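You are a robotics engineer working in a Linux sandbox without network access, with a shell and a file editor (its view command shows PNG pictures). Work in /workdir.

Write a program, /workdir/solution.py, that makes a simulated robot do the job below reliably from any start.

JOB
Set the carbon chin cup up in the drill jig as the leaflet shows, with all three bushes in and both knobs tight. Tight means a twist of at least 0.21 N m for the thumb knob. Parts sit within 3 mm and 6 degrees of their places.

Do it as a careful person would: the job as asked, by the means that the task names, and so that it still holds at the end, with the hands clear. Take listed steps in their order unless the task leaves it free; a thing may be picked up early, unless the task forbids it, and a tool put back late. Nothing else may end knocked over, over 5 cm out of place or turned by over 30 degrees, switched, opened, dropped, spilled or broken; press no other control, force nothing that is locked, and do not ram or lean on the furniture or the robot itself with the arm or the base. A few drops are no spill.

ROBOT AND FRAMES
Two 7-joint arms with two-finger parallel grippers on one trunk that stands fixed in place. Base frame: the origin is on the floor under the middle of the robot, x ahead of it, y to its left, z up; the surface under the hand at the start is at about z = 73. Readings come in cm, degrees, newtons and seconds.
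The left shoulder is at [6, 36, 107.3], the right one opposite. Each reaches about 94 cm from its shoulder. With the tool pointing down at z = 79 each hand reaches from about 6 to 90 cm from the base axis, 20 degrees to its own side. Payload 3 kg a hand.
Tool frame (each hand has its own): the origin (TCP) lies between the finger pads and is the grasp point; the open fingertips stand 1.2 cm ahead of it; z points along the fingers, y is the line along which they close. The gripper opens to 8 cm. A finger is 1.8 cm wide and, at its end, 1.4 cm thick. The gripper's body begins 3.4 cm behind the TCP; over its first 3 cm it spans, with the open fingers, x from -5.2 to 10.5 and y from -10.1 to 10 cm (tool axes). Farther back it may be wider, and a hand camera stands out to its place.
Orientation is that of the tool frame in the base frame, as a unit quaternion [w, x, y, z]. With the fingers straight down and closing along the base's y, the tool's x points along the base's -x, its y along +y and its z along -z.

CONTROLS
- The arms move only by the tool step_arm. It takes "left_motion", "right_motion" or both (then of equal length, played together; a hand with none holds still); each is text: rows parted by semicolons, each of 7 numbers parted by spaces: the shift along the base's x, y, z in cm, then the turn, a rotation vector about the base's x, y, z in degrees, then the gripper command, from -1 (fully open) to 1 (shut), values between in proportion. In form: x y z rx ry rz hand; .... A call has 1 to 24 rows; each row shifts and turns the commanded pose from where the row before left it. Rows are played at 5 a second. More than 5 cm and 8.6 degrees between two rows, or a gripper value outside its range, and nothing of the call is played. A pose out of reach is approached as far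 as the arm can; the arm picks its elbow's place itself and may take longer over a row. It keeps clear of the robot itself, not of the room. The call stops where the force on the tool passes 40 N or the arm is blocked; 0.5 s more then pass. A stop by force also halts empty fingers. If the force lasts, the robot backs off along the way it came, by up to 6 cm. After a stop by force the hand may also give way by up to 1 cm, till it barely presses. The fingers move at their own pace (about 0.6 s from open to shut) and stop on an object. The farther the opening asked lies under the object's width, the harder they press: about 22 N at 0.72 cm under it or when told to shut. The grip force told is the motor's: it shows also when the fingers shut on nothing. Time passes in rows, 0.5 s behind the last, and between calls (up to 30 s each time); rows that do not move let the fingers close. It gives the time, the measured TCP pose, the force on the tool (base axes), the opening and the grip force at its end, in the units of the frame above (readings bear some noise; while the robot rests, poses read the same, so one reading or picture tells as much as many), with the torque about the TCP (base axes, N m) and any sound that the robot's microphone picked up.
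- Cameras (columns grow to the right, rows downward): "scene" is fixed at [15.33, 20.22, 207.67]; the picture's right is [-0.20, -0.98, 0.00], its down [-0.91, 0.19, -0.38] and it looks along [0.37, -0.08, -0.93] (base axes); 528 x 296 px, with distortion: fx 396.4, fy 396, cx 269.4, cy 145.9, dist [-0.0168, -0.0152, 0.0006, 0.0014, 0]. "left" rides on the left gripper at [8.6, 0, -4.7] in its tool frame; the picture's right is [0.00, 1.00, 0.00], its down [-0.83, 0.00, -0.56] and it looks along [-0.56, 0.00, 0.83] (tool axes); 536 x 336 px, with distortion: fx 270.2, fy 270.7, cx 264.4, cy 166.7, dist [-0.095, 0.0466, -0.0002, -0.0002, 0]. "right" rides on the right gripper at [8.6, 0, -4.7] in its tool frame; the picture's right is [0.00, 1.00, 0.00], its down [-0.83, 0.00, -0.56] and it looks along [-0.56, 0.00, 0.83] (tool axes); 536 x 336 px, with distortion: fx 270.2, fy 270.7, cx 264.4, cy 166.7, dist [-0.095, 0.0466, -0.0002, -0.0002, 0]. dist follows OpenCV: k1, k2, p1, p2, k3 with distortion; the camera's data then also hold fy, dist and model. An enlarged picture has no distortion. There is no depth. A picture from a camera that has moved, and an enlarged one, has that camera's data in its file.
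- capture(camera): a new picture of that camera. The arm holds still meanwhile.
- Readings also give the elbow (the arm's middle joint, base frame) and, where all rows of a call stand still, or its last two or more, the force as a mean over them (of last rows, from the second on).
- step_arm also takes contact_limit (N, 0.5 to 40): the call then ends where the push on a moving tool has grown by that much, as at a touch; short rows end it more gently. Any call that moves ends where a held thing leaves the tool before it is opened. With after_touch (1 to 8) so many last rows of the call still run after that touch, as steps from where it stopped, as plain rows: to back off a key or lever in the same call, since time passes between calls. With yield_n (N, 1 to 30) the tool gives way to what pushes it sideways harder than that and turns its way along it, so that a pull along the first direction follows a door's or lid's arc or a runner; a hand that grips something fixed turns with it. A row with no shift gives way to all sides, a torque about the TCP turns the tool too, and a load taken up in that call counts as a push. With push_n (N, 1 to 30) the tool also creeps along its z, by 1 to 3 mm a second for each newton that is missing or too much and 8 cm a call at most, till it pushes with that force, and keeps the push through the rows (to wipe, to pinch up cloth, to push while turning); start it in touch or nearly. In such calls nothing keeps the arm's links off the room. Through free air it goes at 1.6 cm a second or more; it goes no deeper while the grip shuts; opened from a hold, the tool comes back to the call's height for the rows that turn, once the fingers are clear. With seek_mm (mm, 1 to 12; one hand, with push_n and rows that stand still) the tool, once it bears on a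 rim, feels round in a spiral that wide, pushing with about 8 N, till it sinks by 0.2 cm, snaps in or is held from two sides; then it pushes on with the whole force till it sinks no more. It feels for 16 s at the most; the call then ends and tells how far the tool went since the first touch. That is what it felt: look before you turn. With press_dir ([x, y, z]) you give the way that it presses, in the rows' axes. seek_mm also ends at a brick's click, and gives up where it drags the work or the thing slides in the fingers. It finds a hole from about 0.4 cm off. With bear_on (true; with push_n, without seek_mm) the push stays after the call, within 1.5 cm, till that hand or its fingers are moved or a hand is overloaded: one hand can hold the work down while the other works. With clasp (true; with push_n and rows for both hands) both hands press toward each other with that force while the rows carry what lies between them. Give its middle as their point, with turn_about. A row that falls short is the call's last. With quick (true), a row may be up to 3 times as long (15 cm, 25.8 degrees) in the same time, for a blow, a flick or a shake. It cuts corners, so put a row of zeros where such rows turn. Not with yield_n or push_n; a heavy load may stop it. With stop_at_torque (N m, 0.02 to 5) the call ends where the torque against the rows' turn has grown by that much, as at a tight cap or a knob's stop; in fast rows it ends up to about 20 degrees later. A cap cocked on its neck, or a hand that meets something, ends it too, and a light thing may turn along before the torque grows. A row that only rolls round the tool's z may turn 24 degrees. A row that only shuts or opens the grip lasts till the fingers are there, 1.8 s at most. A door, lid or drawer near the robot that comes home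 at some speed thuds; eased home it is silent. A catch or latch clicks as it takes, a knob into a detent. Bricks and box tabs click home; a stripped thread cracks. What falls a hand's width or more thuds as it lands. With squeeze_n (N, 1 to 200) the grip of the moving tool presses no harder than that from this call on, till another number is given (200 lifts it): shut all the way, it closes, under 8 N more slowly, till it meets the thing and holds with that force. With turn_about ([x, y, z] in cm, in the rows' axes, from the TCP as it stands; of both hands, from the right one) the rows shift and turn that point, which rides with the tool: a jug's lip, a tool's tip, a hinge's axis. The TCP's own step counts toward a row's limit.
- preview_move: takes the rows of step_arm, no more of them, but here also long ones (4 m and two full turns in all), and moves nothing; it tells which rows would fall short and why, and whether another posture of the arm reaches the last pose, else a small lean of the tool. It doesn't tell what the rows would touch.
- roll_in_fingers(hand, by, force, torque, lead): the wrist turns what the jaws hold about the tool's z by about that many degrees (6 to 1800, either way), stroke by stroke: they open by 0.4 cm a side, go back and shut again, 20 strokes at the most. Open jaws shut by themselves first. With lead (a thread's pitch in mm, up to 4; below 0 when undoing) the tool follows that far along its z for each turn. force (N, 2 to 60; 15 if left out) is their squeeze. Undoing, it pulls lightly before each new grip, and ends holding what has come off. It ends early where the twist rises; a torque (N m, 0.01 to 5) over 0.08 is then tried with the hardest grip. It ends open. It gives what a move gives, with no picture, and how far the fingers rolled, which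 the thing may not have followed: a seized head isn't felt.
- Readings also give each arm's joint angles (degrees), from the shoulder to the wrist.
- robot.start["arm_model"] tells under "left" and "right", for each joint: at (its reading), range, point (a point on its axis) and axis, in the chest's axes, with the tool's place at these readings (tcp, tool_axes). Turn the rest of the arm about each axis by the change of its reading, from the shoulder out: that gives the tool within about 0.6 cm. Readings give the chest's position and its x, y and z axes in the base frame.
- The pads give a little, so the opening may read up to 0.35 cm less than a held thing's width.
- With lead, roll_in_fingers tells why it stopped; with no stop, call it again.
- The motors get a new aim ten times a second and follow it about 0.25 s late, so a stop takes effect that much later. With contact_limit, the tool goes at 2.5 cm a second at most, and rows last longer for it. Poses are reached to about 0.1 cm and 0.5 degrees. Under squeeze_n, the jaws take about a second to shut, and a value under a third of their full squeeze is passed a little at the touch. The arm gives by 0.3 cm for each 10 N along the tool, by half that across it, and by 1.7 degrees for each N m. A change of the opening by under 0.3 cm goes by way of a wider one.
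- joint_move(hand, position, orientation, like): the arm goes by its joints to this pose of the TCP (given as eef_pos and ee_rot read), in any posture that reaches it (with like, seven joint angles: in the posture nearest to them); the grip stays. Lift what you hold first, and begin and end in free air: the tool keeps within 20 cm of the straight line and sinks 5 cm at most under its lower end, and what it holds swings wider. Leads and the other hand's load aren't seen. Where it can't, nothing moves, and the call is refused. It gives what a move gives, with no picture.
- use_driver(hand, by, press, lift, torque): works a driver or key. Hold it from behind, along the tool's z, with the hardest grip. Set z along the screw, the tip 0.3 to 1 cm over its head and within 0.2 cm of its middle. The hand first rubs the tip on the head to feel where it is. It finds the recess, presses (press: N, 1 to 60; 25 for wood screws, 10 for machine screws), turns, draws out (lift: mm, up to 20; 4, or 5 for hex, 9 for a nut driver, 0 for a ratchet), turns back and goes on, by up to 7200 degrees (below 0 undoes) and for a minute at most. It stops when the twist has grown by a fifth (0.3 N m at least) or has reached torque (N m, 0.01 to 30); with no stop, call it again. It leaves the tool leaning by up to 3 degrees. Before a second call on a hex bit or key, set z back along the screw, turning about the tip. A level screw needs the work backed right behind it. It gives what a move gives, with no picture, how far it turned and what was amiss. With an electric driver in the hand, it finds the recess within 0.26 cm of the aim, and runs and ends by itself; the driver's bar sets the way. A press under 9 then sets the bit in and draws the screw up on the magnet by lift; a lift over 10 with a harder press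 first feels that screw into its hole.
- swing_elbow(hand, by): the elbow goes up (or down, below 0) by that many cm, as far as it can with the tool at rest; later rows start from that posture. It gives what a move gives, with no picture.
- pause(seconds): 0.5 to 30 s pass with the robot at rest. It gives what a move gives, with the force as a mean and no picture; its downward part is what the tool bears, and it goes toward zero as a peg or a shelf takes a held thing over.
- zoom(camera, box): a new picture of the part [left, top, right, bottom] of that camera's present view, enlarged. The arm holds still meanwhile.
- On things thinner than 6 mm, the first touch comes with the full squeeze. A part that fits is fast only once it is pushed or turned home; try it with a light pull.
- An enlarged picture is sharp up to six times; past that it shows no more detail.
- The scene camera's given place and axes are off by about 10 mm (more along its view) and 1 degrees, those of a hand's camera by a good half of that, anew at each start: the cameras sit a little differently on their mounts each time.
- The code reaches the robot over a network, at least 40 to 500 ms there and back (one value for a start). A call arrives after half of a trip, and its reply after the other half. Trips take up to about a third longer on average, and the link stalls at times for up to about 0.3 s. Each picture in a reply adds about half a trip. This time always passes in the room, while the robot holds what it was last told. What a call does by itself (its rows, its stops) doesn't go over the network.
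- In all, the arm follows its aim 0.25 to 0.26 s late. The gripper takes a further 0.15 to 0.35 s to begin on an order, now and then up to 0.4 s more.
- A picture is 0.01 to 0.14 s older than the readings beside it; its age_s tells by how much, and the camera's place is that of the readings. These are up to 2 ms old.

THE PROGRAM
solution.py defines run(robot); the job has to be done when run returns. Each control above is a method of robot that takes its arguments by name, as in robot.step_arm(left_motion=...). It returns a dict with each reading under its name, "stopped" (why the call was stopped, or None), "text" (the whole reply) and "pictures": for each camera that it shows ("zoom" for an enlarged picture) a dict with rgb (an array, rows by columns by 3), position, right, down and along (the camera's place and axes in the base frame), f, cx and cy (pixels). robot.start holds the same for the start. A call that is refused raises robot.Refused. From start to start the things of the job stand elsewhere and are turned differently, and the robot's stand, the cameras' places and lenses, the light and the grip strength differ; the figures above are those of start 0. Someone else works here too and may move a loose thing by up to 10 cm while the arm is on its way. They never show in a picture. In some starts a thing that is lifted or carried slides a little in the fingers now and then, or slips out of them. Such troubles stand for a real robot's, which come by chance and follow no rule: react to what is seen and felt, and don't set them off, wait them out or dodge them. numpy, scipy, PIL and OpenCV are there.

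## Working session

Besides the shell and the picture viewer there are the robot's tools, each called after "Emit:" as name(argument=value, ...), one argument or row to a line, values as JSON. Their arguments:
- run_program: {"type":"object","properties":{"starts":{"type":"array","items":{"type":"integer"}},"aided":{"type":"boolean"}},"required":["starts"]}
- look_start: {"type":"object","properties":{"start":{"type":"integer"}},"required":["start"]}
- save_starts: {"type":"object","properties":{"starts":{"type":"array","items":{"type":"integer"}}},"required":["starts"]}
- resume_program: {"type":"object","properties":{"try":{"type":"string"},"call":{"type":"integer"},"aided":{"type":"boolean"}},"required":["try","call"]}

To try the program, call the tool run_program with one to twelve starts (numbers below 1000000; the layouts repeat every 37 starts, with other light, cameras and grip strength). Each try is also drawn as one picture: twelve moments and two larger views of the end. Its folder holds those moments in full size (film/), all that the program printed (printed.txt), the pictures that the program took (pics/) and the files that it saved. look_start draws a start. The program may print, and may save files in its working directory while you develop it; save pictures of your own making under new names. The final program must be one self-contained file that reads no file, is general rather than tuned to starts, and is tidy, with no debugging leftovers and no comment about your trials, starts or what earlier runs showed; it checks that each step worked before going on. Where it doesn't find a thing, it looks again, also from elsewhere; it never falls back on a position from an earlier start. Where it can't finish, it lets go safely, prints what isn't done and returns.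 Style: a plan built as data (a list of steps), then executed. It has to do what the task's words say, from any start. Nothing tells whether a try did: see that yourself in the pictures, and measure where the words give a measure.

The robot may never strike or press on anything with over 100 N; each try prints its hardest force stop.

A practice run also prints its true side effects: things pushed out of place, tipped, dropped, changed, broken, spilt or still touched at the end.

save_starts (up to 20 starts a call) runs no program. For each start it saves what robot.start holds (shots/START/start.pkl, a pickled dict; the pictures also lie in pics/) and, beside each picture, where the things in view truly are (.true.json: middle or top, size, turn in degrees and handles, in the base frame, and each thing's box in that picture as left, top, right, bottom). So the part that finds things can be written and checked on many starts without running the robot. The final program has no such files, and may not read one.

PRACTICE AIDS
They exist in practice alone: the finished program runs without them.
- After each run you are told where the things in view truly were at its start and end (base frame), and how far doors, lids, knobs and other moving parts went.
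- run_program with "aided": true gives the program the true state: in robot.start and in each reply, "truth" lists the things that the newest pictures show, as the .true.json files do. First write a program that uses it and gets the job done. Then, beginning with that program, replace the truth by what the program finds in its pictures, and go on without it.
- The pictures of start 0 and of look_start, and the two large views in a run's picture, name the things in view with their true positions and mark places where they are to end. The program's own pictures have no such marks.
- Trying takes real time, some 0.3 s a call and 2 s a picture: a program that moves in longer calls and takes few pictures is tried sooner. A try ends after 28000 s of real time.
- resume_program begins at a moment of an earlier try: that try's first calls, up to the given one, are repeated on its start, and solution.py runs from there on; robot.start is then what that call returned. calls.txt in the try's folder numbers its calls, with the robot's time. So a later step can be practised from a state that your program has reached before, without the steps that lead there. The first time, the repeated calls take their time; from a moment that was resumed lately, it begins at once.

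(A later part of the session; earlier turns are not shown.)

```bash
cd /workdir; cat src/30_vision.py src/40_bench.py
```

```text
# ---------------------------------------------------------------------------
# Fitting shapes to the edges in pictures
# ---------------------------------------------------------------------------

def sample(image, uv):
    """The image's values at an array of pixel places; zero outside."""
    grid = uv.reshape(-1, uv.shape[-2], 2).astype(np.float32)
    values = cv2.remap(image, grid, None, cv2.INTER_LINEAR)
    return values.reshape(uv.shape[:-1] + image.shape[2:]).astype(np.float32)


def in_sight(eye, points, bodies):
    """Which points no (solid, pose) pair hides from the eye."""
    seen, rays = np.ones(len(points), bool), unit(points - eye)
    for solid, pose in bodies:
        towards = apply(pose, solid.middle) - eye
        near = seen & (towards @ towards - (rays @ towards) ** 2 < solid.radius ** 2)
        if near.any():
            back = invert(pose)
            seen[near] = ~solid.hides(apply(back, points[near]), apply(back, eye))
    return seen


class View:
    """An undistorted picture from a hand's camera.

    mounts holds, for each camera, how it truly sits against its given place.
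    blockers are the (solid, pose) pairs of the grippers that stand in the picture.
    """

    def __init__(self, picture, camera, mounts, blockers=()):
        self.rgb, self.camera, self.mounts, self.blockers = picture["rgb"], camera, mounts, list(blockers)
        self.f, self.centre = picture["f"], np.array([picture["cx"], picture["cy"]])
        self.given = shift(picture["position"])
        self.given[:3, :3] = Rotation.from_matrix(
            np.stack([picture["right"], picture["down"], picture["along"]], 1)).as_matrix()
        self.fields = {}

    @property
    def pose(self):
        return self.given @ self.mounts[self.camera]

    @property
    def eye(self):
        return self.pose[:3, 3]

    def pixels(self, local):
        return self.centre + self.f * local[..., :2] / np.maximum(local[..., 2:], 0.5)

    def project(self, points):
        return self.pixels(apply(invert(self.pose), points))

    def scale(self, point):
        """Pixels to a cm at the point."""
        return self.f / max(apply(invert(self.pose), point)[2], 0.5)

    def shows(self, uv, border=3):
        rows, columns = self.rgb.shape[:2]
        u, v = uv[..., 0], uv[..., 1]
        return (u > border) & (u < columns - 1 - border) & (v > border) & (v < rows - 1 - border)

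    def sees(self, points, others=()):
        """Which points lie in the picture, and behind neither the blockers nor other (solid, pose) pairs."""
        seen = self.shows(self.project(points))
        seen[seen] = in_sight(self.eye, points[seen], self.blockers + list(others))
        return seen

    def uncovered(self, others=()):
        """A mask of the pixels that neither the blockers nor other (solid, pose) pairs cover."""
        mask = np.ones(self.rgb.shape[:2], np.uint8)
        for solid, pose in self.blockers + list(others):
            local = apply(invert(self.pose) @ pose, solid.skin)
            uv = self.pixels(local[local[:, 2] > 1])
            if len(uv) > 2:
                cv2.fillConvexPoly(mask, cv2.convexHull(uv.astype(np.int32)), 0)
        return mask

    def edges(self, uv, blur):
        """The edge field at some pixels. Past a blur of two, sharp edges are widened and soft shading stays out."""
        blur = 2 ** (max(round(np.log2(blur) * 2), 0) / 2)
        if blur not in self.fields:
            field = edge_field(self.rgb, min(blur, 2))
            if blur > 2:
                steepness = length(field)[..., None]
                field = cv2.GaussianBlur(field * steepness / (steepness ** 2 + 2), (0, 0), 0.6 * blur) * blur
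            self.fields[blur] = (200 * field).astype(np.int16)
        return sample(self.fields[blur], uv) / 200


def outline(shape, pose, view, spacing, others=()):
    """The shape's edges that the view shows: points in its own frame, their pixels and their normals."""
    to_camera = invert(view.pose) @ pose
    eye = invert(to_camera)[:3, 3]
    loops = [solid.corners[cv2.convexHull(view.pixels(apply(to_camera, solid.corners)).astype(np.float32),
                                          returnPoints=False)[:, 0]] for solid in shape.solids] + shape.rims
    points, ahead = along_loops(loops, spacing)
    seen = view.sees(apply(pose, points), others)
    for solid in shape.solids:
        seen[seen] = ~solid.hides(points[seen], eye)
    uv, next_uv = (view.pixels(apply(to_camera, points[seen] + step * ahead[seen])) for step in (0, 0.01))
    return points[seen], uv, unit(next_uv - uv)[:, ::-1] * (1, -1)


def nearest_edges(view, uv, normal, reach):
    """How far along each normal the best edge lies, in pixels, and how clear it is (0 to 1)."""
    blur = np.clip(reach / 6, 1, 2)
    steps = np.arange(-int(reach / blur) - 2, int(reach / blur) + 3) * blur
    field = view.edges(uv[:, None] + steps[:, None] * normal[:, None], blur)
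    steepness = length(field)
    left, here, right = steepness[:, :-2], steepness[:, 1:-1], steepness[:, 2:]
    offset = steps[1:-1] + blur * np.clip((right - left) / (2 * np.maximum(2 * here - left - right, 1e-6)), -1, 1)
    parallel = np.clip(np.einsum("nsk,nk->ns", field[:, 1:-1], doubled(normal)) / (here + 1e-6), 0, 1) ** 2
    clear = ((here >= left) & (here > right)) * parallel * here ** 2 / (here ** 2 + 1)
    best = np.argmax(clear * here ** 0.3 * np.exp(-1.5 * (offset / reach) ** 2), 1)
    rows = np.arange(len(uv))
    return offset[rows, best], clear[rows, best]


class Match:
    """A shape's outline paired with the nearest edges, within a reach, in one view."""

    def __init__(self, shape, pose, view, reach, others=()):
        self.view = view
        self.points, uv, self.normal = outline(shape, pose, view, max(0.1, shape.radius / 40), others)
        scale = view.scale(apply(pose, self.points.mean(0) if len(uv) else shape.middle))
        reach = max(reach * scale, 2.5)
        miss, clear = nearest_edges(view, uv, self.normal, reach) if len(uv) else np.zeros((2, 0))
        spread = np.hypot(0.5, (0.016 + 0.003 * shape.radius) * scale)
        self.edge = uv + miss[:, None] * self.normal
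        self.weight = np.sqrt(clear) / (1 + (miss / (0.35 * reach)) ** 2) / (3 * spread)
        self.agreement = clear * np.exp(-0.5 * (miss / (2 * spread)) ** 2)

    def equations(self, pose):
        """Weighted misses at a pose, with their slopes for a change of that pose and of the camera's mount."""
        to_camera = invert(self.view.pose) @ pose
        local = apply(to_camera, self.points)
        miss = ((self.edge - self.view.pixels(local)) * self.normal).sum(1)
        pull = np.column_stack([self.normal, -(self.normal * local[:, :2]).sum(1) / local[:, 2]])
        pull *= self.view.f / local[:, 2:] * self.weight[:, None]
        own = pull @ to_camera[:3, :3]
        return (miss * self.weight, np.hstack([own, np.radians(np.cross(self.points, own))]),
                -np.hstack([pull, np.radians(np.cross(local, pull))]))


def share(matches):
    """The share of the outline that the pictures bear out."""
    agreement = np.concatenate([match.agreement for match in matches])
    return agreement.sum() / max(len(agreement), 20)


def fit(shape, pose, views, reach=0.4, others=(), trust=(1, 1, 1, 12, 12, 12)):
    """Refine a pose on the views' edges; returns it with the share of its outline that they bear out.

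    reach is how far off the pose may be, trust how well it is known along and about its own axes.
    """
    start, stiffness = pose, np.diag(1 / np.square(np.array(trust, float)))
    finest = min(0.05 + 0.015 * shape.radius, reach)
    for size in [reach, *np.geomspace(reach, finest, int(np.log(reach / finest) / 0.35) + 2), finest]:
        matches = [Match(shape, pose, view, size, others) for view in views]
        misses, slopes, _ = (np.concatenate(part) for part in zip(*[match.equations(pose) for match in matches]))
        change = np.linalg.solve(slopes.T @ slopes + stiffness,
                                 slopes.T @ misses - stiffness @ change_of(invert(start) @ pose))
        change[5] *= not shape.round
        pose = nudged(pose, change)
    return pose, share(matches)


def sweep(shape, pose, views, offsets, grain, others=()):
    """Try the outline at some offsets, a grain apart; returns the best one's score and the pose there."""
    scores, count = np.zeros(len(offsets)), 8
    for view in views:
        points, _, normal = outline(shape, pose, view, max(0.3, shape.radius / 12), others)
        if len(points):
            back = invert(view.pose)
            uv = view.pixels(apply(back @ pose, points) + (offsets @ back[:3, :3].T)[:, None])
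            field = view.edges(uv, grain * view.scale(apply(pose, shape.middle)))
            scores += (np.einsum("onk,nk->on", field, doubled(normal)) / np.hypot(length(field), 1.5)).sum(1)
            count += len(points)
    return scores.max() / count, shift(offsets[np.argmax(scores)]) @ pose


def best_sweeps(shape, poses, views, offsets, grain, others=()):
    """(score, pose) of a sweep from each of the poses, the best first."""
    return sorted((sweep(shape, pose, views, offsets, grain, others) for pose in poses), key=lambda pair: -pair[0])


def calibrate(jig, views, mounts):
    """Fit the jig's level pose and the cameras' mounts together; the mounts are changed in place.

    Returns the pose with the share of its outline that each view bears out.
    """
    matches = []
    for view in views:
        right, down, along = view.pose[:3, :3].T
        depths = [shift(along * depth) @ jig for depth in range(-2, 3)]
        _, pose = best_sweeps(BASE, depths, [view], lattice(right, down, 3, 0.3), 0.3)[0]
        matches.append(Match(BASE, fit(BASE, pose, [view], 0.5, trust=(2, 2, 2, 3, 3, 3))[0], view, 0.1))
    typical = np.median([share([match]) for match in matches])
    matches = [match for match in matches if share([match]) >= 0.75 * typical]
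    cameras = list(mounts)
    stiffness = np.diag(1 / np.square([5, 5, 5, 20] + [0.6, 0.6, 0.9, 1, 1, 1] * len(cameras)))
    for reach in (None, None, 0.3, 0.2, 0.15, 0.1, 0.1):
        matrix = stiffness.copy()
        target = -stiffness @ np.concatenate([np.zeros(4)] + [change_of(mount) for mount in mounts.values()])
        matches = [Match(BASE, jig, view, reach) for view in views] if reach else matches
        for match in matches:
            misses, by_pose, by_mount = match.equations(jig)
            slopes = np.zeros((len(misses), len(target)))
            slopes[:, :4] = by_pose[:, [0, 1, 2, 5]]
            slopes[:, 4 + 6 * cameras.index(match.view.camera):][:, :6] = by_mount
            matrix += slopes.T @ slopes
            target += slopes.T @ misses
        change = np.linalg.solve(matrix, target)
        jig = jig @ shift(change[:3]) @ turn(change[3] * Z)
        for k, camera in enumerate(cameras):
            mounts[camera] = nudged(mounts[camera], change[4 + 6 * k:][:6])
    return jig, np.array([share([match]) for match in matches])


# ---------------------------------------------------------------------------
# What stands on the bench, and how it is found in pictures
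# ---------------------------------------------------------------------------

LIKELY, SURE = 0.36, 0.48


@dataclass(eq=False)
class Part:
    """A part, with the share of its outline that the pictures bore out."""
    kind: Kind
    pose: np.ndarray
    score: float
    seated: bool = False

    @property
    def middle(self):
        return apply(self.pose, self.kind.shape.middle)

    def miss(self, target):
        """How far the part lies from a target pose, in cm and in degrees."""
        off = angle(self.pose[:3, 2], target[:3, 2])
        if self.kind.shape.long:
            off = max(off, 90 - abs(90 - angle(self.pose[:3, 0], target[:3, 0])))
        return length(self.middle - apply(target, self.kind.shape.middle)), off


def stances(kind):
    """Ways in which a part may lie, in groups from the likeliest on."""
    if kind.shape.long:
        return [[turn(yaw * Z) for yaw in np.linspace(0, 180, int(2.8 * kind.shape.radius), endpoint=False)]]
    if kind is PIN:
        return [[np.eye(4)], [turn(yaw * Z) @ turn(90 * Y) for yaw in range(0, 180, 15)]]
    return [[np.eye(4)], [turn(180 * Y)],
            [turn(yaw * Z) @ turn(tilt * Y) for tilt, step in ((90, 24), (45, 45)) for yaw in range(0, 360, step)]]


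def resting(shape, stance, point):
    """The pose at which a shape in some stance rests on a level surface, with its middle over a point of it."""
    pose = placed(stance, shape.middle, point)
    return shift((point[2] - apply(pose, shape.corners)[:, 2].min()) * Z) @ pose


def colour_share(kind, pose, views, others):
    """The share of the part's last solid that shows its colour."""
    *rest, last = kind.shape.solids
    points = apply(pose, 0.7 * last.corners[::3] + 0.3 * last.middle)
    others = others + [(solid, pose) for solid in rest]
    values = []
    for view in views:
        uv = view.project(points[view.sees(points, others)])
        if len(uv):
            values.extend(kind.colour(sample(view.rgb, uv)) > 0.25)
    return np.mean(values) if values else 1.0


def cue_peaks(cue, grid, views, masks):
    """The strengths and points at which the views agree on a cue, on a level grid."""
    total, weights = 0, 0.3
    for view, mask in zip(views, masks):
        uv = view.project(grid).astype(np.float32)
        seen = cv2.erode(cv2.remap(mask, uv, None, cv2.INTER_NEAREST), np.ones((7, 7), np.uint8))
        if seen.any():
            flat = cv2.remap(view.rgb, uv, None, cv2.INTER_LINEAR, borderMode=cv2.BORDER_REPLICATE)
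            weight = (seen * (30 / length(grid - view.eye)) ** 3).astype(np.float32)[..., None]
            total, weights = total + weight * cue.feature(flat), weights + weight
    strength = np.zeros(grid.shape[:2]) if np.isscalar(total) else cue.strength(total / weights)
    peaks = (strength > 0.1) & (strength == ndimage.maximum_filter(strength, 9))
    return strength[peaks], grid[peaks]


def level_grid(xs, ys, z):
    y, x = np.mgrid[ys[0]:ys[1]:CELL, xs[0]:xs[1]:CELL]
    return np.dstack([x, y, np.full_like(x, z)])


def find_base(view):
    """The jig's rough pose, if the view shows its blue base."""
    cue = Blob(blueness, 5, TABLE_HEIGHT - TABLE_TOP + BASE_TOP)
    strengths, points = cue_peaks(cue, level_grid((25, 100), (-60, 60), cue.height), [view], [view.uncovered()])
    fits = []
    for point in points[np.argsort(-strengths)[:4]]:
        poses = [shift(point - BASE_TOP * Z) @ turn(yaw * Z) for yaw in range(0, 180, 6)]
        _, pose = best_sweeps(BASE, poses, [view], lattice(X, Y, 8, 0.6), 0.6)[0]
        pose, score = fit(BASE, pose, [view], 0.9, trust=(2, 2, 2, 1, 1, 5))
        if np.median(blueness(sample(view.rgb, view.project(apply(pose, oval(5, 3, BASE_TOP)))))) > 0.25:
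            fits.append((score, shift(pose[:3, 3]) @ turn(bearing(pose[:3, 0]) % 180 * Z)))
    score, pose = max(fits, key=lambda pair: pair[0], default=(0, None))
    return pose if score > SURE else None


class Bench:
    """The jig, the leaflet and the loose and seated parts, as last seen."""

    def __init__(self, jig):
        self.jig, self.leaflet, self.parts, self.false_alarms = jig, [], [], []

    def bodies(self, but=None):
        """(solid, pose) for all that stands on the board and the table, but for one part."""
        return [(solid, self.jig) for solid in BASE.solids + RACKS] + self.leaflet + [
            (solid, part.pose) for part in self.parts if part is not but for solid in part.kind.shape.solids]

    def bodies_near(self, point, distance, but=None):
        return [(solid, pose) for solid, pose in self.bodies(but)
                if length(apply(pose, solid.middle) - point) < solid.radius + distance]

    def ledges(self):
        """(solid, pose) for the plates on which a part may rest."""
        return [(solid, self.jig) for solid in (TABLE, BOARD, BASE.solids[0], *RACKS)] + [
            (part.kind.shape.solids[0], part.pose) for part in self.parts
            if part.seated and part.kind in (FORM, TEMPLATE)]

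    def floor(self, points):
        """The height of the highest ledge under or round each point."""
        heights = np.full(len(points), self.jig[2, 3] + TABLE_TOP)
        for solid, pose in self.ledges()[1:]:
            local = apply(invert(pose), points) - solid.middle
            over = (np.abs(local[:, :2]) < solid.size[:2] / 2).all(1) & ((local[:, 2] > -2) | (solid is BOARD))
            heights[over] = np.maximum(heights[over], apply(pose, solid.middle)[2] + solid.size[2] / 2)
        return heights

    def propped(self, shape, pose):
        """The pose of a long part, tilted as it would lie with some of its underside on the board's edge."""
        points = apply(pose, shape.skin[shape.skin[:, 2] < 0.01])
        heights = np.clip(self.floor(points) - pose[2, 3], 0, -TABLE_TOP)
        if np.ptp(heights) < 0.5:
            return pose
        props = np.column_stack([(points - pose[:3, 3])[:, :2], heights])
        planes = ConvexHull(np.vstack([props, -Z])).equations
        planes = planes[planes[:, 2] > 0.5]
        plane = planes[np.argmax(planes[:, 3] / planes[:, 2])]
        return placed(turn(swing(Z, plane[:3])) @ pose, np.zeros(3), pose[:3, 3] - plane[3] / plane[2] * Z)

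    def loose(self, kind):
        return [part for part in self.parts if part.kind is kind and not part.seated]

    def missing(self, kind):
        return kind.count - sum(part.kind is kind for part in self.parts)

    def find_leaflet(self, views):
        """Note where the leaflet stands, if the views show it."""
        poses = [self.jig @ shift(x, y, TABLE_TOP) @ turn(yaw * Z)
                 for x in (-10, 0, 10, 20) for y in (-20, -26) for yaw in range(-24, 25, 4)]
        swept = best_sweeps(LEAFLET, poses, views, lattice(X, Y, 6, 0.6), 0.6)
        pose, score = max((fit(LEAFLET, pose, views, 1.2, trust=(2, 2, 0.3, 1, 0.3, 5)) for _, pose in swept[:4]),
                          key=lambda pair: pair[1])
        if score > LIKELY:
            self.leaflet = [(LEAFLET.solids[0], pose)]

    def seeds(self, kind, views):
        """Points of the ledges with a cue of the kind over them that nothing known explains, the likeliest first."""
        masks, ranked = [view.uncovered(self.leaflet) for view in views], []
        for cue in kind.cues:
            peaks = []
            for ledge, pose in self.ledges():
                low, high = ledge.corners.min(0), ledge.corners.max(0)
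                grid = level_grid(*np.transpose([low - 4, high + 4])[:2], high[2] + cue.height)
                strengths, points = cue_peaks(cue, apply(pose, grid), views, masks)
                feet = points - cue.height * Z
                keep = ledge.distance(apply(invert(pose), feet)) < 1
                keep &= np.min([self.floor(feet + offset) for offset in circle(1, 0, sides=4)], 0) < feet[:, 2] + 0.3
                for solid, where in self.bodies():
                    keep &= solid.distance(apply(invert(where), points)) > 0.35
                peaks += zip(strengths[keep], feet[keep])
            ranked += enumerate(foot for _, foot in sorted(peaks, key=lambda peak: -peak[0]))
        return [foot for _, foot in sorted(ranked, key=lambda pair: pair[0])]

    def seeds_under(self, point):
        return [np.append(point[:2], level) for level in np.unique(self.floor(point + circle(1.5, 0, sides=8)))
                if level < point[2]]

    def best_views(self, kind, pose, views, but=None):
        """Up to three of the views that show a part at this pose most fully and finely."""
        points = apply(pose, kind.shape.corners[::5])
        others = self.bodies_near(points.mean(0), kind.shape.radius + 8, but)
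        worth = [np.mean(view.sees(points, others)) ** 2 * view.scale(points.mean(0)) for view in views]
        return [views[k] for k in np.argsort(worth)[::-1][:3] if worth[k] > 0.2 * max(worth)]

    def guesses(self, kind, seed, group, views):
        """(score, pose) for each of a group of stances, where it suits the views best near a seed."""
        shape, grain = kind.shape, 0.17 + 0.02 * kind.shape.radius
        poses = [resting(shape, stance, seed) for stance in group]
        poses = [self.propped(shape, pose) for pose in poses] if shape.long else poses
        return best_sweeps(shape, poses, self.best_views(kind, poses[0], views), lattice(X, Y, 1.3, grain), grain)

    def judge(self, kind, pose, views, but=None):
        """The part that fits the views best from this pose on. It tilts only where that fits clearly better."""
        shape, reach = kind.shape, 0.3 + 0.03 * kind.shape.radius
        others = self.bodies_near(apply(pose, shape.middle), shape.radius + 10, but)
        if not views:
            return Part(kind, pose, 0.0)
        pose, score = fit(shape, pose, views, reach, others, trust=(0.5, 0.5, 0.1, 0.4, 0.4, 12))
        tilted, tilted_score = fit(shape, pose, views, reach, others)
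        if tilted_score > score + 0.03:
            pose, score = tilted, tilted_score
        if kind is PIN and pose[2, 2] < -0.5:
            pose = pose @ END_OVER_END
        skin = apply(pose, shape.skin[::3])
        gaps = np.min([skin[:, 2] - self.floor(skin)] + [
            solid.distance(apply(invert(where), skin)) for solid, where in others], 0)
        plausible = gaps.min() < 0.7 and np.mean(gaps < -0.7) < 0.05 and gaps.max() > 0.4
        return Part(kind, pose, plausible * score * min(1.0, colour_share(kind, pose, views, others) / 0.7))

    def search(self, kind, seeds, views, poses=()):
        """The parts of a kind that the views show near some seeds or poses, the surest first."""
        groups, poses = stances(kind), list(poses)
        for group in groups:
            guesses = [guess for seed in seeds[:kind.tries // (1 if group is groups[0] else 3)]
                       for guess in self.guesses(kind, seed, group, views)[:2]]
            guesses.sort(key=lambda guess: -guess[0])
            poses += [pose for rough, pose in guesses[:2 + 3 * self.missing(kind)] if rough > 0.2]
        found = [self.judge(kind, pose, self.best_views(kind, pose, views)) for pose in poses]
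        found.sort(key=lambda part: -part.score)
        return [part for k, part in enumerate(found) if part.score > LIKELY and all(
            length(part.middle - other.middle) > kind.width for other in found[:k])]

    def find(self, kind, views):
        """Add the missing parts of a kind that the views show. Places of false alarms come last."""
        if self.missing(kind):
            found = self.search(kind, self.seeds(kind, views), views)
            found.sort(key=lambda part: sum(length(part.middle - place) < 1.5 for place in self.false_alarms))
            self.parts += found[:self.missing(kind)]
```

```bash
cd /workdir; cat src/50_arms.py src/60_planning.py
```

```text
# ---------------------------------------------------------------------------
# The arms: reach, clearance and motion
# ---------------------------------------------------------------------------

class Setback(Exception):
    """Something did not work, and the step is to be tried again."""


class Slip(Setback):
    """A part has left the fingers."""


class Obstacles:
    """What the gripper has to keep clear of."""

    def __init__(self, bench, but=None):
        self.jig = bench.jig
        edge = along_loops([rectangle(*BOARD.size[:2] / 2, 0.1, 0, *BOARD.middle[:2])], 0.4)[0]
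        self.cloud = np.vstack([apply(bench.jig, edge)] + [apply(pose, solid.skin) for solid, pose in bench.bodies(but)])

    def height(self, points):
        """How far the lowest of the points is over the board or the table."""
        local = apply(invert(self.jig), points)
        off_board = (np.abs(local - BOARD.middle)[:, :2] > BOARD.size[:2] / 2).any(1)
        return (local[:, 2] - TABLE_TOP * off_board).min()

    def clearance(self, tool, boxes, limit=3.0):
        """The least gap, up to a limit, round some boxes of the tool frame."""
        local = apply(invert(tool), self.cloud)
        local = local[local[:, 2] < boxes[:, 2].max() + limit]
        local = local[np.abs(local[:, :2]).max(1, initial=0) < np.abs(boxes[:, :2]).max() + limit]
        beyond = np.abs(local[:, None] - boxes.mean(2)) - np.ptp(boxes, axis=2) / 2
        corners = np.vstack([box(*sides) for sides in boxes])
        return min(length(np.maximum(beyond, 0)).min(initial=limit), self.height(apply(tool, corners)))


def gripper_boxes(opening):
    return np.array(finger_boxes(opening) + BODY, float)


def lean_and_yaw(tool):
    """A tool's orientation as a yaw while pointing down, and then a lean."""
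    lean = swing(-Z, tool[:3, 2])
    return lean, bearing((turn(-lean) @ tool @ DOWN)[:3, 0])


def tool_at(point, yaw=0.0, lean=np.zeros(3)):
    return shift(point) @ turn(lean) @ turn(yaw * Z) @ DOWN


def aimed(point, distance, yaw, tilt):
    """The tool pose at which its camera looks at a point along a yaw, tilted up from straight down."""
    tool = turn(yaw * Z) @ turn((LENS_TILT - tilt) * Y) @ DOWN
    return placed(tool, apply(LENS, distance * Z), point)


def raised(pose, height):
    return shift(height * Z) @ pose


def backed_off(tool, distance):
    """The tool pose, drawn upward in the plane between the fingers."""
    return shift(distance * unit(Z - tool[:3, 1] * tool[2, 1])) @ tool


class Hand:
    """One arm with its gripper. load is the part that it holds, with its pose in the tool frame."""

    def __init__(self, rig, side):
        self.rig, self.side, self.sign = rig, side, 1 if side == "left" else -1
        self.shoulder = np.array([6, 36 * self.sign, 107.3])
        self.home = tool_at([52, 52 * self.sign, 101])
        self.asked_opening, self.load = 8.0, None

    def read(self, name):
        return np.array(self.rig.readings[f"{self.side}_{name}"], float)

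    @property
    def pose(self):
        pose = shift(self.read("eef_pos"))
        pose[:3, :3] = Rotation.from_quat(np.roll(self.read("ee_rot"), -1)).as_matrix()
        return pose

    @property
    def opening(self):
        return float(self.read("gripper_width"))

    def posture(self, tool):
        """The arm at a tool pose, elbow up: the wrist's span from the shoulder, its twist, its bend and its roll."""
        z, flange = tool[:3, 2], apply(tool, -20.7 * Z)
        forearm = unit(unit((flange - self.shoulder) * (1, 1, 0)) - 0.7 * Z)
        for _ in range(2):
            span = flange - 8.8 * unit(forearm - z * (forearm @ z)) - self.shoulder
            side = unit(np.cross(Z, span))
            dip = np.arccos(np.clip((length(span) ** 2 + 39.3 ** 2 - 32.7 ** 2) / (2 * 39.3 * length(span)), -1, 1))
            forearm = apply(turn((np.degrees(dip) + 12) * side), unit(span))
        roll = self.sign * bearing(-tool[:3, :3].T @ forearm)
        return length(span), angle(np.cross(forearm, z), side), angle(forearm, z), (roll + 225) % 360 - 225

    def strain(self, tool):
        """How awkward a tool pose is for the arm; infinite where it is out of reach."""
        span, twist, bend, roll = self.posture(tool)
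        if not (24 < span < 70 and twist < 100 and bend > 20 and -190 < roll < 100):
            return np.inf
        return max(0, span - 64) / 3 + max(0, 32 - span) / 4 + (twist / 70) ** 2 + max(0, 40 - bend) / 10 + (
            (roll + 45) / 130) ** 4

    def line(self, start, goal, step, degrees=8.0, roll=None):
        """Poses from start to goal. The wrist, at some roll, turns the way round that its range allows."""
        (lean, yaw), (end_lean, end_yaw) = lean_and_yaw(start), lean_and_yaw(goal)
        swept = (end_yaw - yaw + 180) % 360 - 180
        if roll is not None:
            swung = bearing(goal[:3, 3] - self.shoulder) - bearing(start[:3, 3] - self.shoulder)
            swept += 360 * round((self.sign * (self.posture(goal)[3] - roll) + swung - swept) / 360)
        way = goal[:3, 3] - start[:3, 3]
        count = int(max(length(way) / step, (abs(swept) + length(end_lean - lean)) / degrees)) + 1
        return [tool_at(start[:3, 3] + way * t, yaw + swept * t, lean + (end_lean - lean) * t)
                for t in np.arange(1, count + 1) / count]

    def rows(self, poses):
        steps = [np.append(end[:3, 3] - start[:3, 3], turn_of(end @ invert(start)))
                 for start, end in zip([self.pose] + poses, poses)]
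        return [" ".join(f"{value:.4f}" for value in (*step, 1 - self.asked_opening / 4)) for step in steps]

    def reaches(self, *goals):
        """Whether the arm can go through these poses, one after the other."""
        poses, roll = [self.pose], self.read("joint angles")[6]
        for goal in goals:
            poses += self.line(poses[-1], goal, 40, 80, roll)
            roll = self.posture(goal)[3]
        reply = self.rig.robot.preview_move(**{f"{self.side}_motion": ";".join(self.rows(poses[1:])[:24])})
        return "fall short" not in reply["text"]

    def play(self, poses, **options):
        """Move through the poses, a row each; returns whether a contact or a block ended that."""
        rows = self.rows(poses)
        for first in range(0, len(rows), 24):
            reply = self.rig.call("step_arm", **{f"{self.side}_motion": ";".join(rows[first:first + 24])}, **options)
            if self.load and self.opening < self.load.kind.width - 0.6:
                raise Slip(f"the {self.load.kind.name} left the fingers")
            if reply["stopped"]:
                return True
        return False

    def set_opening(self, opening):
        self.asked_opening = min(opening, 8.0)
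        self.play([self.pose])

    def settle(self, goal):
        """Work off what the joints' friction has left of the way to a pose."""
        for _ in range(4):
            change = change_of(invert(self.pose) @ goal)
            if length(change[:3]) < 0.06 and length(change[3:]) < 0.3:
                break
            if length(change[:3]) > 2 or length(change[3:]) > 6:
                raise Setback(f"the {self.side} arm fell short")
            self.play([nudged(self.pose, 0.7 * change)])

    def feel_to(self, goal, force, step=0.2):
        """Go slowly to a pose; returns whether a touch ended that."""
        return self.play(self.line(self.pose, goal, step, 2), contact_limit=force)

    def travel(self, goal):
        """Go to a pose: up, across and down, on the lowest way that is well clear."""
        boxes, start = gripper_boxes(max(self.opening, self.asked_opening)), self.pose
        if self.load:
            corners = apply(self.load.pose, self.load.kind.shape.corners)
            boxes = np.vstack([boxes, [np.transpose([corners.min(0), corners.max(0)])]])
        obstacles = Obstacles(self.rig.bench) if self.rig.bench else None
        step, roll, top = 3.0 if self.load else 4.8, self.read("joint angles")[6], max(start[2, 3], goal[2, 3])
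        for lift, back in [(0, 0), (2, 0), (4, 0), (7, 0), (10, 0), (4, 10), (10, 10), (15, 0), (15, 15), (22, 15)]:
            first, last = (raised(pose, top + lift - pose[2, 3]) for pose in (start, goal))
            across = self.line(first, last, step / (1 + back / 15), 8.0, roll)
            across = [shift(-back * np.sin(np.pi * (k + 1) / len(across)) * X) @ pose for k, pose in enumerate(across)]
            if obstacles is None or all(obstacles.clearance(pose, boxes, 2) > 1.4 for pose in [first] + across):
                break
        else:
            raise Setback(f"no clear way for the {self.side} hand")
        legs = [self.line(start, first, 2.5), across, self.line(last, goal, 2.5)]
        if self.play([pose for leg in legs if len(leg) > 1 or leg is across for pose in leg + leg[-1:]] + [goal]):
            raise Setback(f"the {self.side} arm was stopped on its way")
        change = change_of(invert(self.pose) @ goal)
        if length(change[:3]) > 1.5 or length(change[3:]) > 5:
            raise Setback(f"the {self.side} arm fell short")

    def park(self):
        """Go aside, and unwind the shoulder if it has wound up."""
        if length(self.pose[:3, 3] - self.home[:3, 3]) > 2:
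            self.travel(self.home)
        joints = self.read("joint angles")
        if abs(joints[2]) > 35 or abs(joints[4]) > 60:
            like = [joints[0] + joints[2], 0, 0, *joints[3:] * (1, 0, 1, 1)]
            try:
                self.rig.call("joint_move", hand=self.side, position=list(self.read("eef_pos")),
                              orientation=list(self.read("ee_rot")), like=like)
            except self.rig.robot.Refused:
                pass

    def photo(self, point=None, radius=0.0):
        """A view of all that the camera sees, or enlarged round a ball."""
        frame = [0, 0, *PICTURE]
        if point is not None:
            local = apply(invert(self.pose @ LENS), point)
            half = np.clip(1.7 * FOCAL * (radius + 1.2) / max(local[2], 1), 45, PICTURE[0] / 2) * PICTURE / PICTURE[0]
            centre = np.clip(PICTURE / 2 + FOCAL * local[:2] / max(local[2], 1), half, PICTURE - half)
            frame = [*(centre - half), *(centre + half)]
        reply = self.rig.call("zoom", camera=self.side, box=[round(float(edge), 1) for edge in frame])
        blockers = [(solid, hand.pose) for hand in self.rig.hands for solid in gripper_solids(hand.opening)]
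        return View(reply["pictures"]["zoom"], self.side, self.rig.mounts, blockers)


class Rig:
    """The robot with its latest readings, its cameras' mounts and the bench as last seen."""

    def __init__(self, robot):
        self.robot, self.readings, self.bench = robot, dict(robot.start), None
        self.hands = [Hand(self, "left"), Hand(self, "right")]
        self.mounts = {hand.side: np.eye(4) for hand in self.hands}

    def call(self, control, **arguments):
        reply = getattr(self.robot, control)(**arguments)
        self.readings.update(reply)
        return reply

    def other(self, hand):
        return self.hands[hand is self.hands[0]]


# ---------------------------------------------------------------------------
# Planning grips, and set-downs where one grip will not do
# ---------------------------------------------------------------------------

PLAY = 1.2


@dataclass
class Move:
    """One carry: the hand's tool poses at the pick and at the place, and the part's pose there."""
    cost: float
    hand: Hand
    pick: np.ndarray
    place: np.ndarray
    target: np.ndarray


@cache
def grips(kind):
    """(cost, tool pose in the part's frame) for the ways to hold a part. The fingers close along its y."""
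    leans = range(-36, 37, 6) if kind.shape.long else range(-180, 180, 6)
    body, found = gripper_boxes(kind.width)[len(finger_boxes(0)):], []
    for lean in leans:
        for ahead, cost in ((0.3, 0), (0.55, 0.15), (0.8, 0.5)):
            tool = shift(kind.grip_height * Z) @ turn(lean * Y) @ DOWN @ shift(-ahead * Z)
            local = apply(invert(tool), kind.shape.skin)
            if (np.abs(local[:, None] - body.mean(2)) - np.ptp(body, axis=2) / 2).max(2).min() > 0.4:
                found.append((cost, tool))
    return found


def alike(kind, pose):
    """(cost, pose) for the frames that may stand for a part's pose when it is gripped."""
    shape, spins = kind.shape, kind.shape.spins
    if not shape.long and abs(pose[2, 2]) < 0.94:
        pose, spins = pose @ turn(bearing(-pose[2, :2]) * Z), ROUND
    frames = [(0, pose)]
    if kind is PIN and abs(pose[2, 2]) < 0.5:
        frames.append((0, pose @ END_OVER_END))
    if shape.long and abs(pose[2, 1]) > 0.1:
        levelled = pose @ turn(-np.degrees(np.arcsin(pose[2, 1])) / 2 * X)
        frames.append((0.5, placed(levelled, kind.grip_height * Z, apply(pose, kind.grip_height * Z))))
    return [(cost, frame @ turn(360 * k / spins * Z)) for cost, frame in frames for k in range(spins)]


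class Site:
    """A part's pose, with the ways in which a hand can hold it there."""

    def __init__(self, kind, pose, obstacles):
        self.kind, self.pose, self.obstacles = kind, pose, obstacles
        self.frames, self.boxes, self.known = alike(kind, pose), gripper_boxes(kind.width + PLAY), {}

    def tools(self, grip):
        """(cost, tool pose) for a grip, but for those that lean too far."""
        tools = [(cost, frame @ grips(self.kind)[grip][1]) for cost, frame in self.frames]
        return [(cost + (angle(tool[:3, 2], -Z) / 35) ** 2, tool) for cost, tool in tools
                if tool[2, 2] < -0.4 and abs(tool[2, 1]) < 0.36]

    def best(self, hand, grip):
        """The cheapest (cost, tool pose) for a hand and a grip."""
        if (hand, grip) not in self.known:
            best = np.inf, None
            for cost, tool in sorted(((cost + hand.strain(tool), tool) for cost, tool in self.tools(grip)),
                                     key=lambda pair: pair[0]):
                if cost >= best[0]:
                    break
                gap = self.obstacles.clearance(tool, self.boxes, 0.8)
                if gap > 0.14:
                    gap = min(gap, *[self.obstacles.clearance(backed_off(tool, up), self.boxes, 0.8) for up in (1.5, 3, 6)])
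                    best = min(best, (cost + 0.25 / gap if gap > 0.14 else np.inf, tool), key=lambda pair: pair[0])
            self.known[hand, grip] = best
        return self.known[hand, grip]


def carries(hands, start, end, most=3):
    """The cheapest few moves from one site to another."""
    bounds, moves = [], []
    for grip, (cost, _) in enumerate(grips(start.kind)):
        least = [min((cost for cost, _ in site.tools(grip)), default=np.inf) for site in (start, end)]
        bounds.append((cost + sum(least), cost, grip))
    for bound, cost, grip in sorted(bounds):
        if bound == np.inf or len(moves) >= most and bound + 0.6 > moves[most - 1].cost:
            break
        for hand in hands:
            pick_cost, pick = start.best(hand, grip)
            place_cost, place = end.best(hand, grip) if pick_cost < np.inf else (np.inf, None)
            if place_cost < np.inf:
                moves.append(Move(cost + pick_cost + place_cost, hand, pick, place, end.pose))
        moves.sort(key=lambda move: move.cost)
    return moves[:most]


def free_sites(bench, kind, obstacles, stances, most):
    """Sites on the board with the most room round them, a few cm apart, where both hands come nearest."""
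    ranked = []
    for x in range(-33, 34, 3):
        for y in range(-14, 13, 2):
            for stance in stances:
                pose = resting(kind.shape, bench.jig @ stance, apply(bench.jig, np.array([x, y, 0])))
                sides = np.transpose([kind.shape.corners.min(0), kind.shape.corners.max(0)])
                local = apply(invert(pose), obstacles.cloud[length(obstacles.cloud - pose[:3, 3]) < kind.shape.radius + 8])
                room = length(np.maximum(np.abs(local - sides.mean(1)) - np.ptp(sides, axis=1) / 2, 0)).min(initial=5)
                if room > 1.5 and bench.floor(pose[None, :3, 3])[0] < bench.jig[2, 3] + 0.5:
                    ranked.append((length(pose[:2, 3] - (55, 0)) / 8 - room, pose))
    chosen = []
    for _, pose in sorted(ranked, key=lambda pair: pair[0]):
        if len(chosen) < most and all(length(pose[:3, 3] - other[:3, 3]) > 6 for other in chosen):
            chosen.append(pose)
    return [Site(kind, pose, obstacles) for pose in chosen]


def next_moves(rig, part, target):
    """Moves that bring a part to its target, or else to a place on the board from which it gets there."""
    kind, obstacles = part.kind, Obstacles(rig.bench, part)
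    start, end = Site(kind, part.pose, obstacles), Site(kind, target, obstacles)
    yield from carries(rig.hands, start, end, 6)

    def by_way_of(sites, onward):
        routes = [(move.cost + rest.cost, move) for site in sites for move in carries(rig.hands, start, site, 2)
                  for rest in carries(rig.hands, site, onward(site), 1)]
        return [move for _, move in sorted(routes, key=lambda route: route[0])]

    upright = free_sites(rig.bench, kind, obstacles, [np.eye(4), turn(90 * Z)][:1 + kind.shape.long], 6)
    yield from by_way_of(upright, lambda site: end)
    if not kind.shape.long:
        feet = {Site(kind, resting(kind.shape, turn(yaw * Z) @ turn(90 * Y), site.pose[:3, 3]), obstacles): site
                for site in upright[:3] for yaw in range(0, 360, 45)}
        yield from by_way_of(feet, feet.get)


def viewpoints(rig, hand, shape, pose, distance, tilts, blockers=(), but=None):
    """(cost, yaw, tool pose) from which a hand's camera sees a shape, the cheapest first."""
    middle, points = apply(pose, shape.middle), apply(pose, shape.skin[::len(shape.skin) // 20])
    bodies = rig.bench.bodies_near(middle, distance, but) + list(blockers)
    obstacles, boxes, found = Obstacles(rig.bench), gripper_boxes(8), []
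    for tilt in tilts:
        for yaw in range(-180, 180, 15):
            tool = aimed(middle, distance, yaw, tilt)
            cost = hand.strain(tool) + abs(tilt - tilts[0]) / 30
            if cost < np.inf and obstacles.clearance(tool, boxes) > 2.5:
                hidden = 1 - np.mean(in_sight(apply(tool, LENS[:3, 3]), points, bodies))
                found.append((cost + 6 * hidden, yaw, tool))
    return sorted(found, key=lambda viewpoint: viewpoint[0])
```

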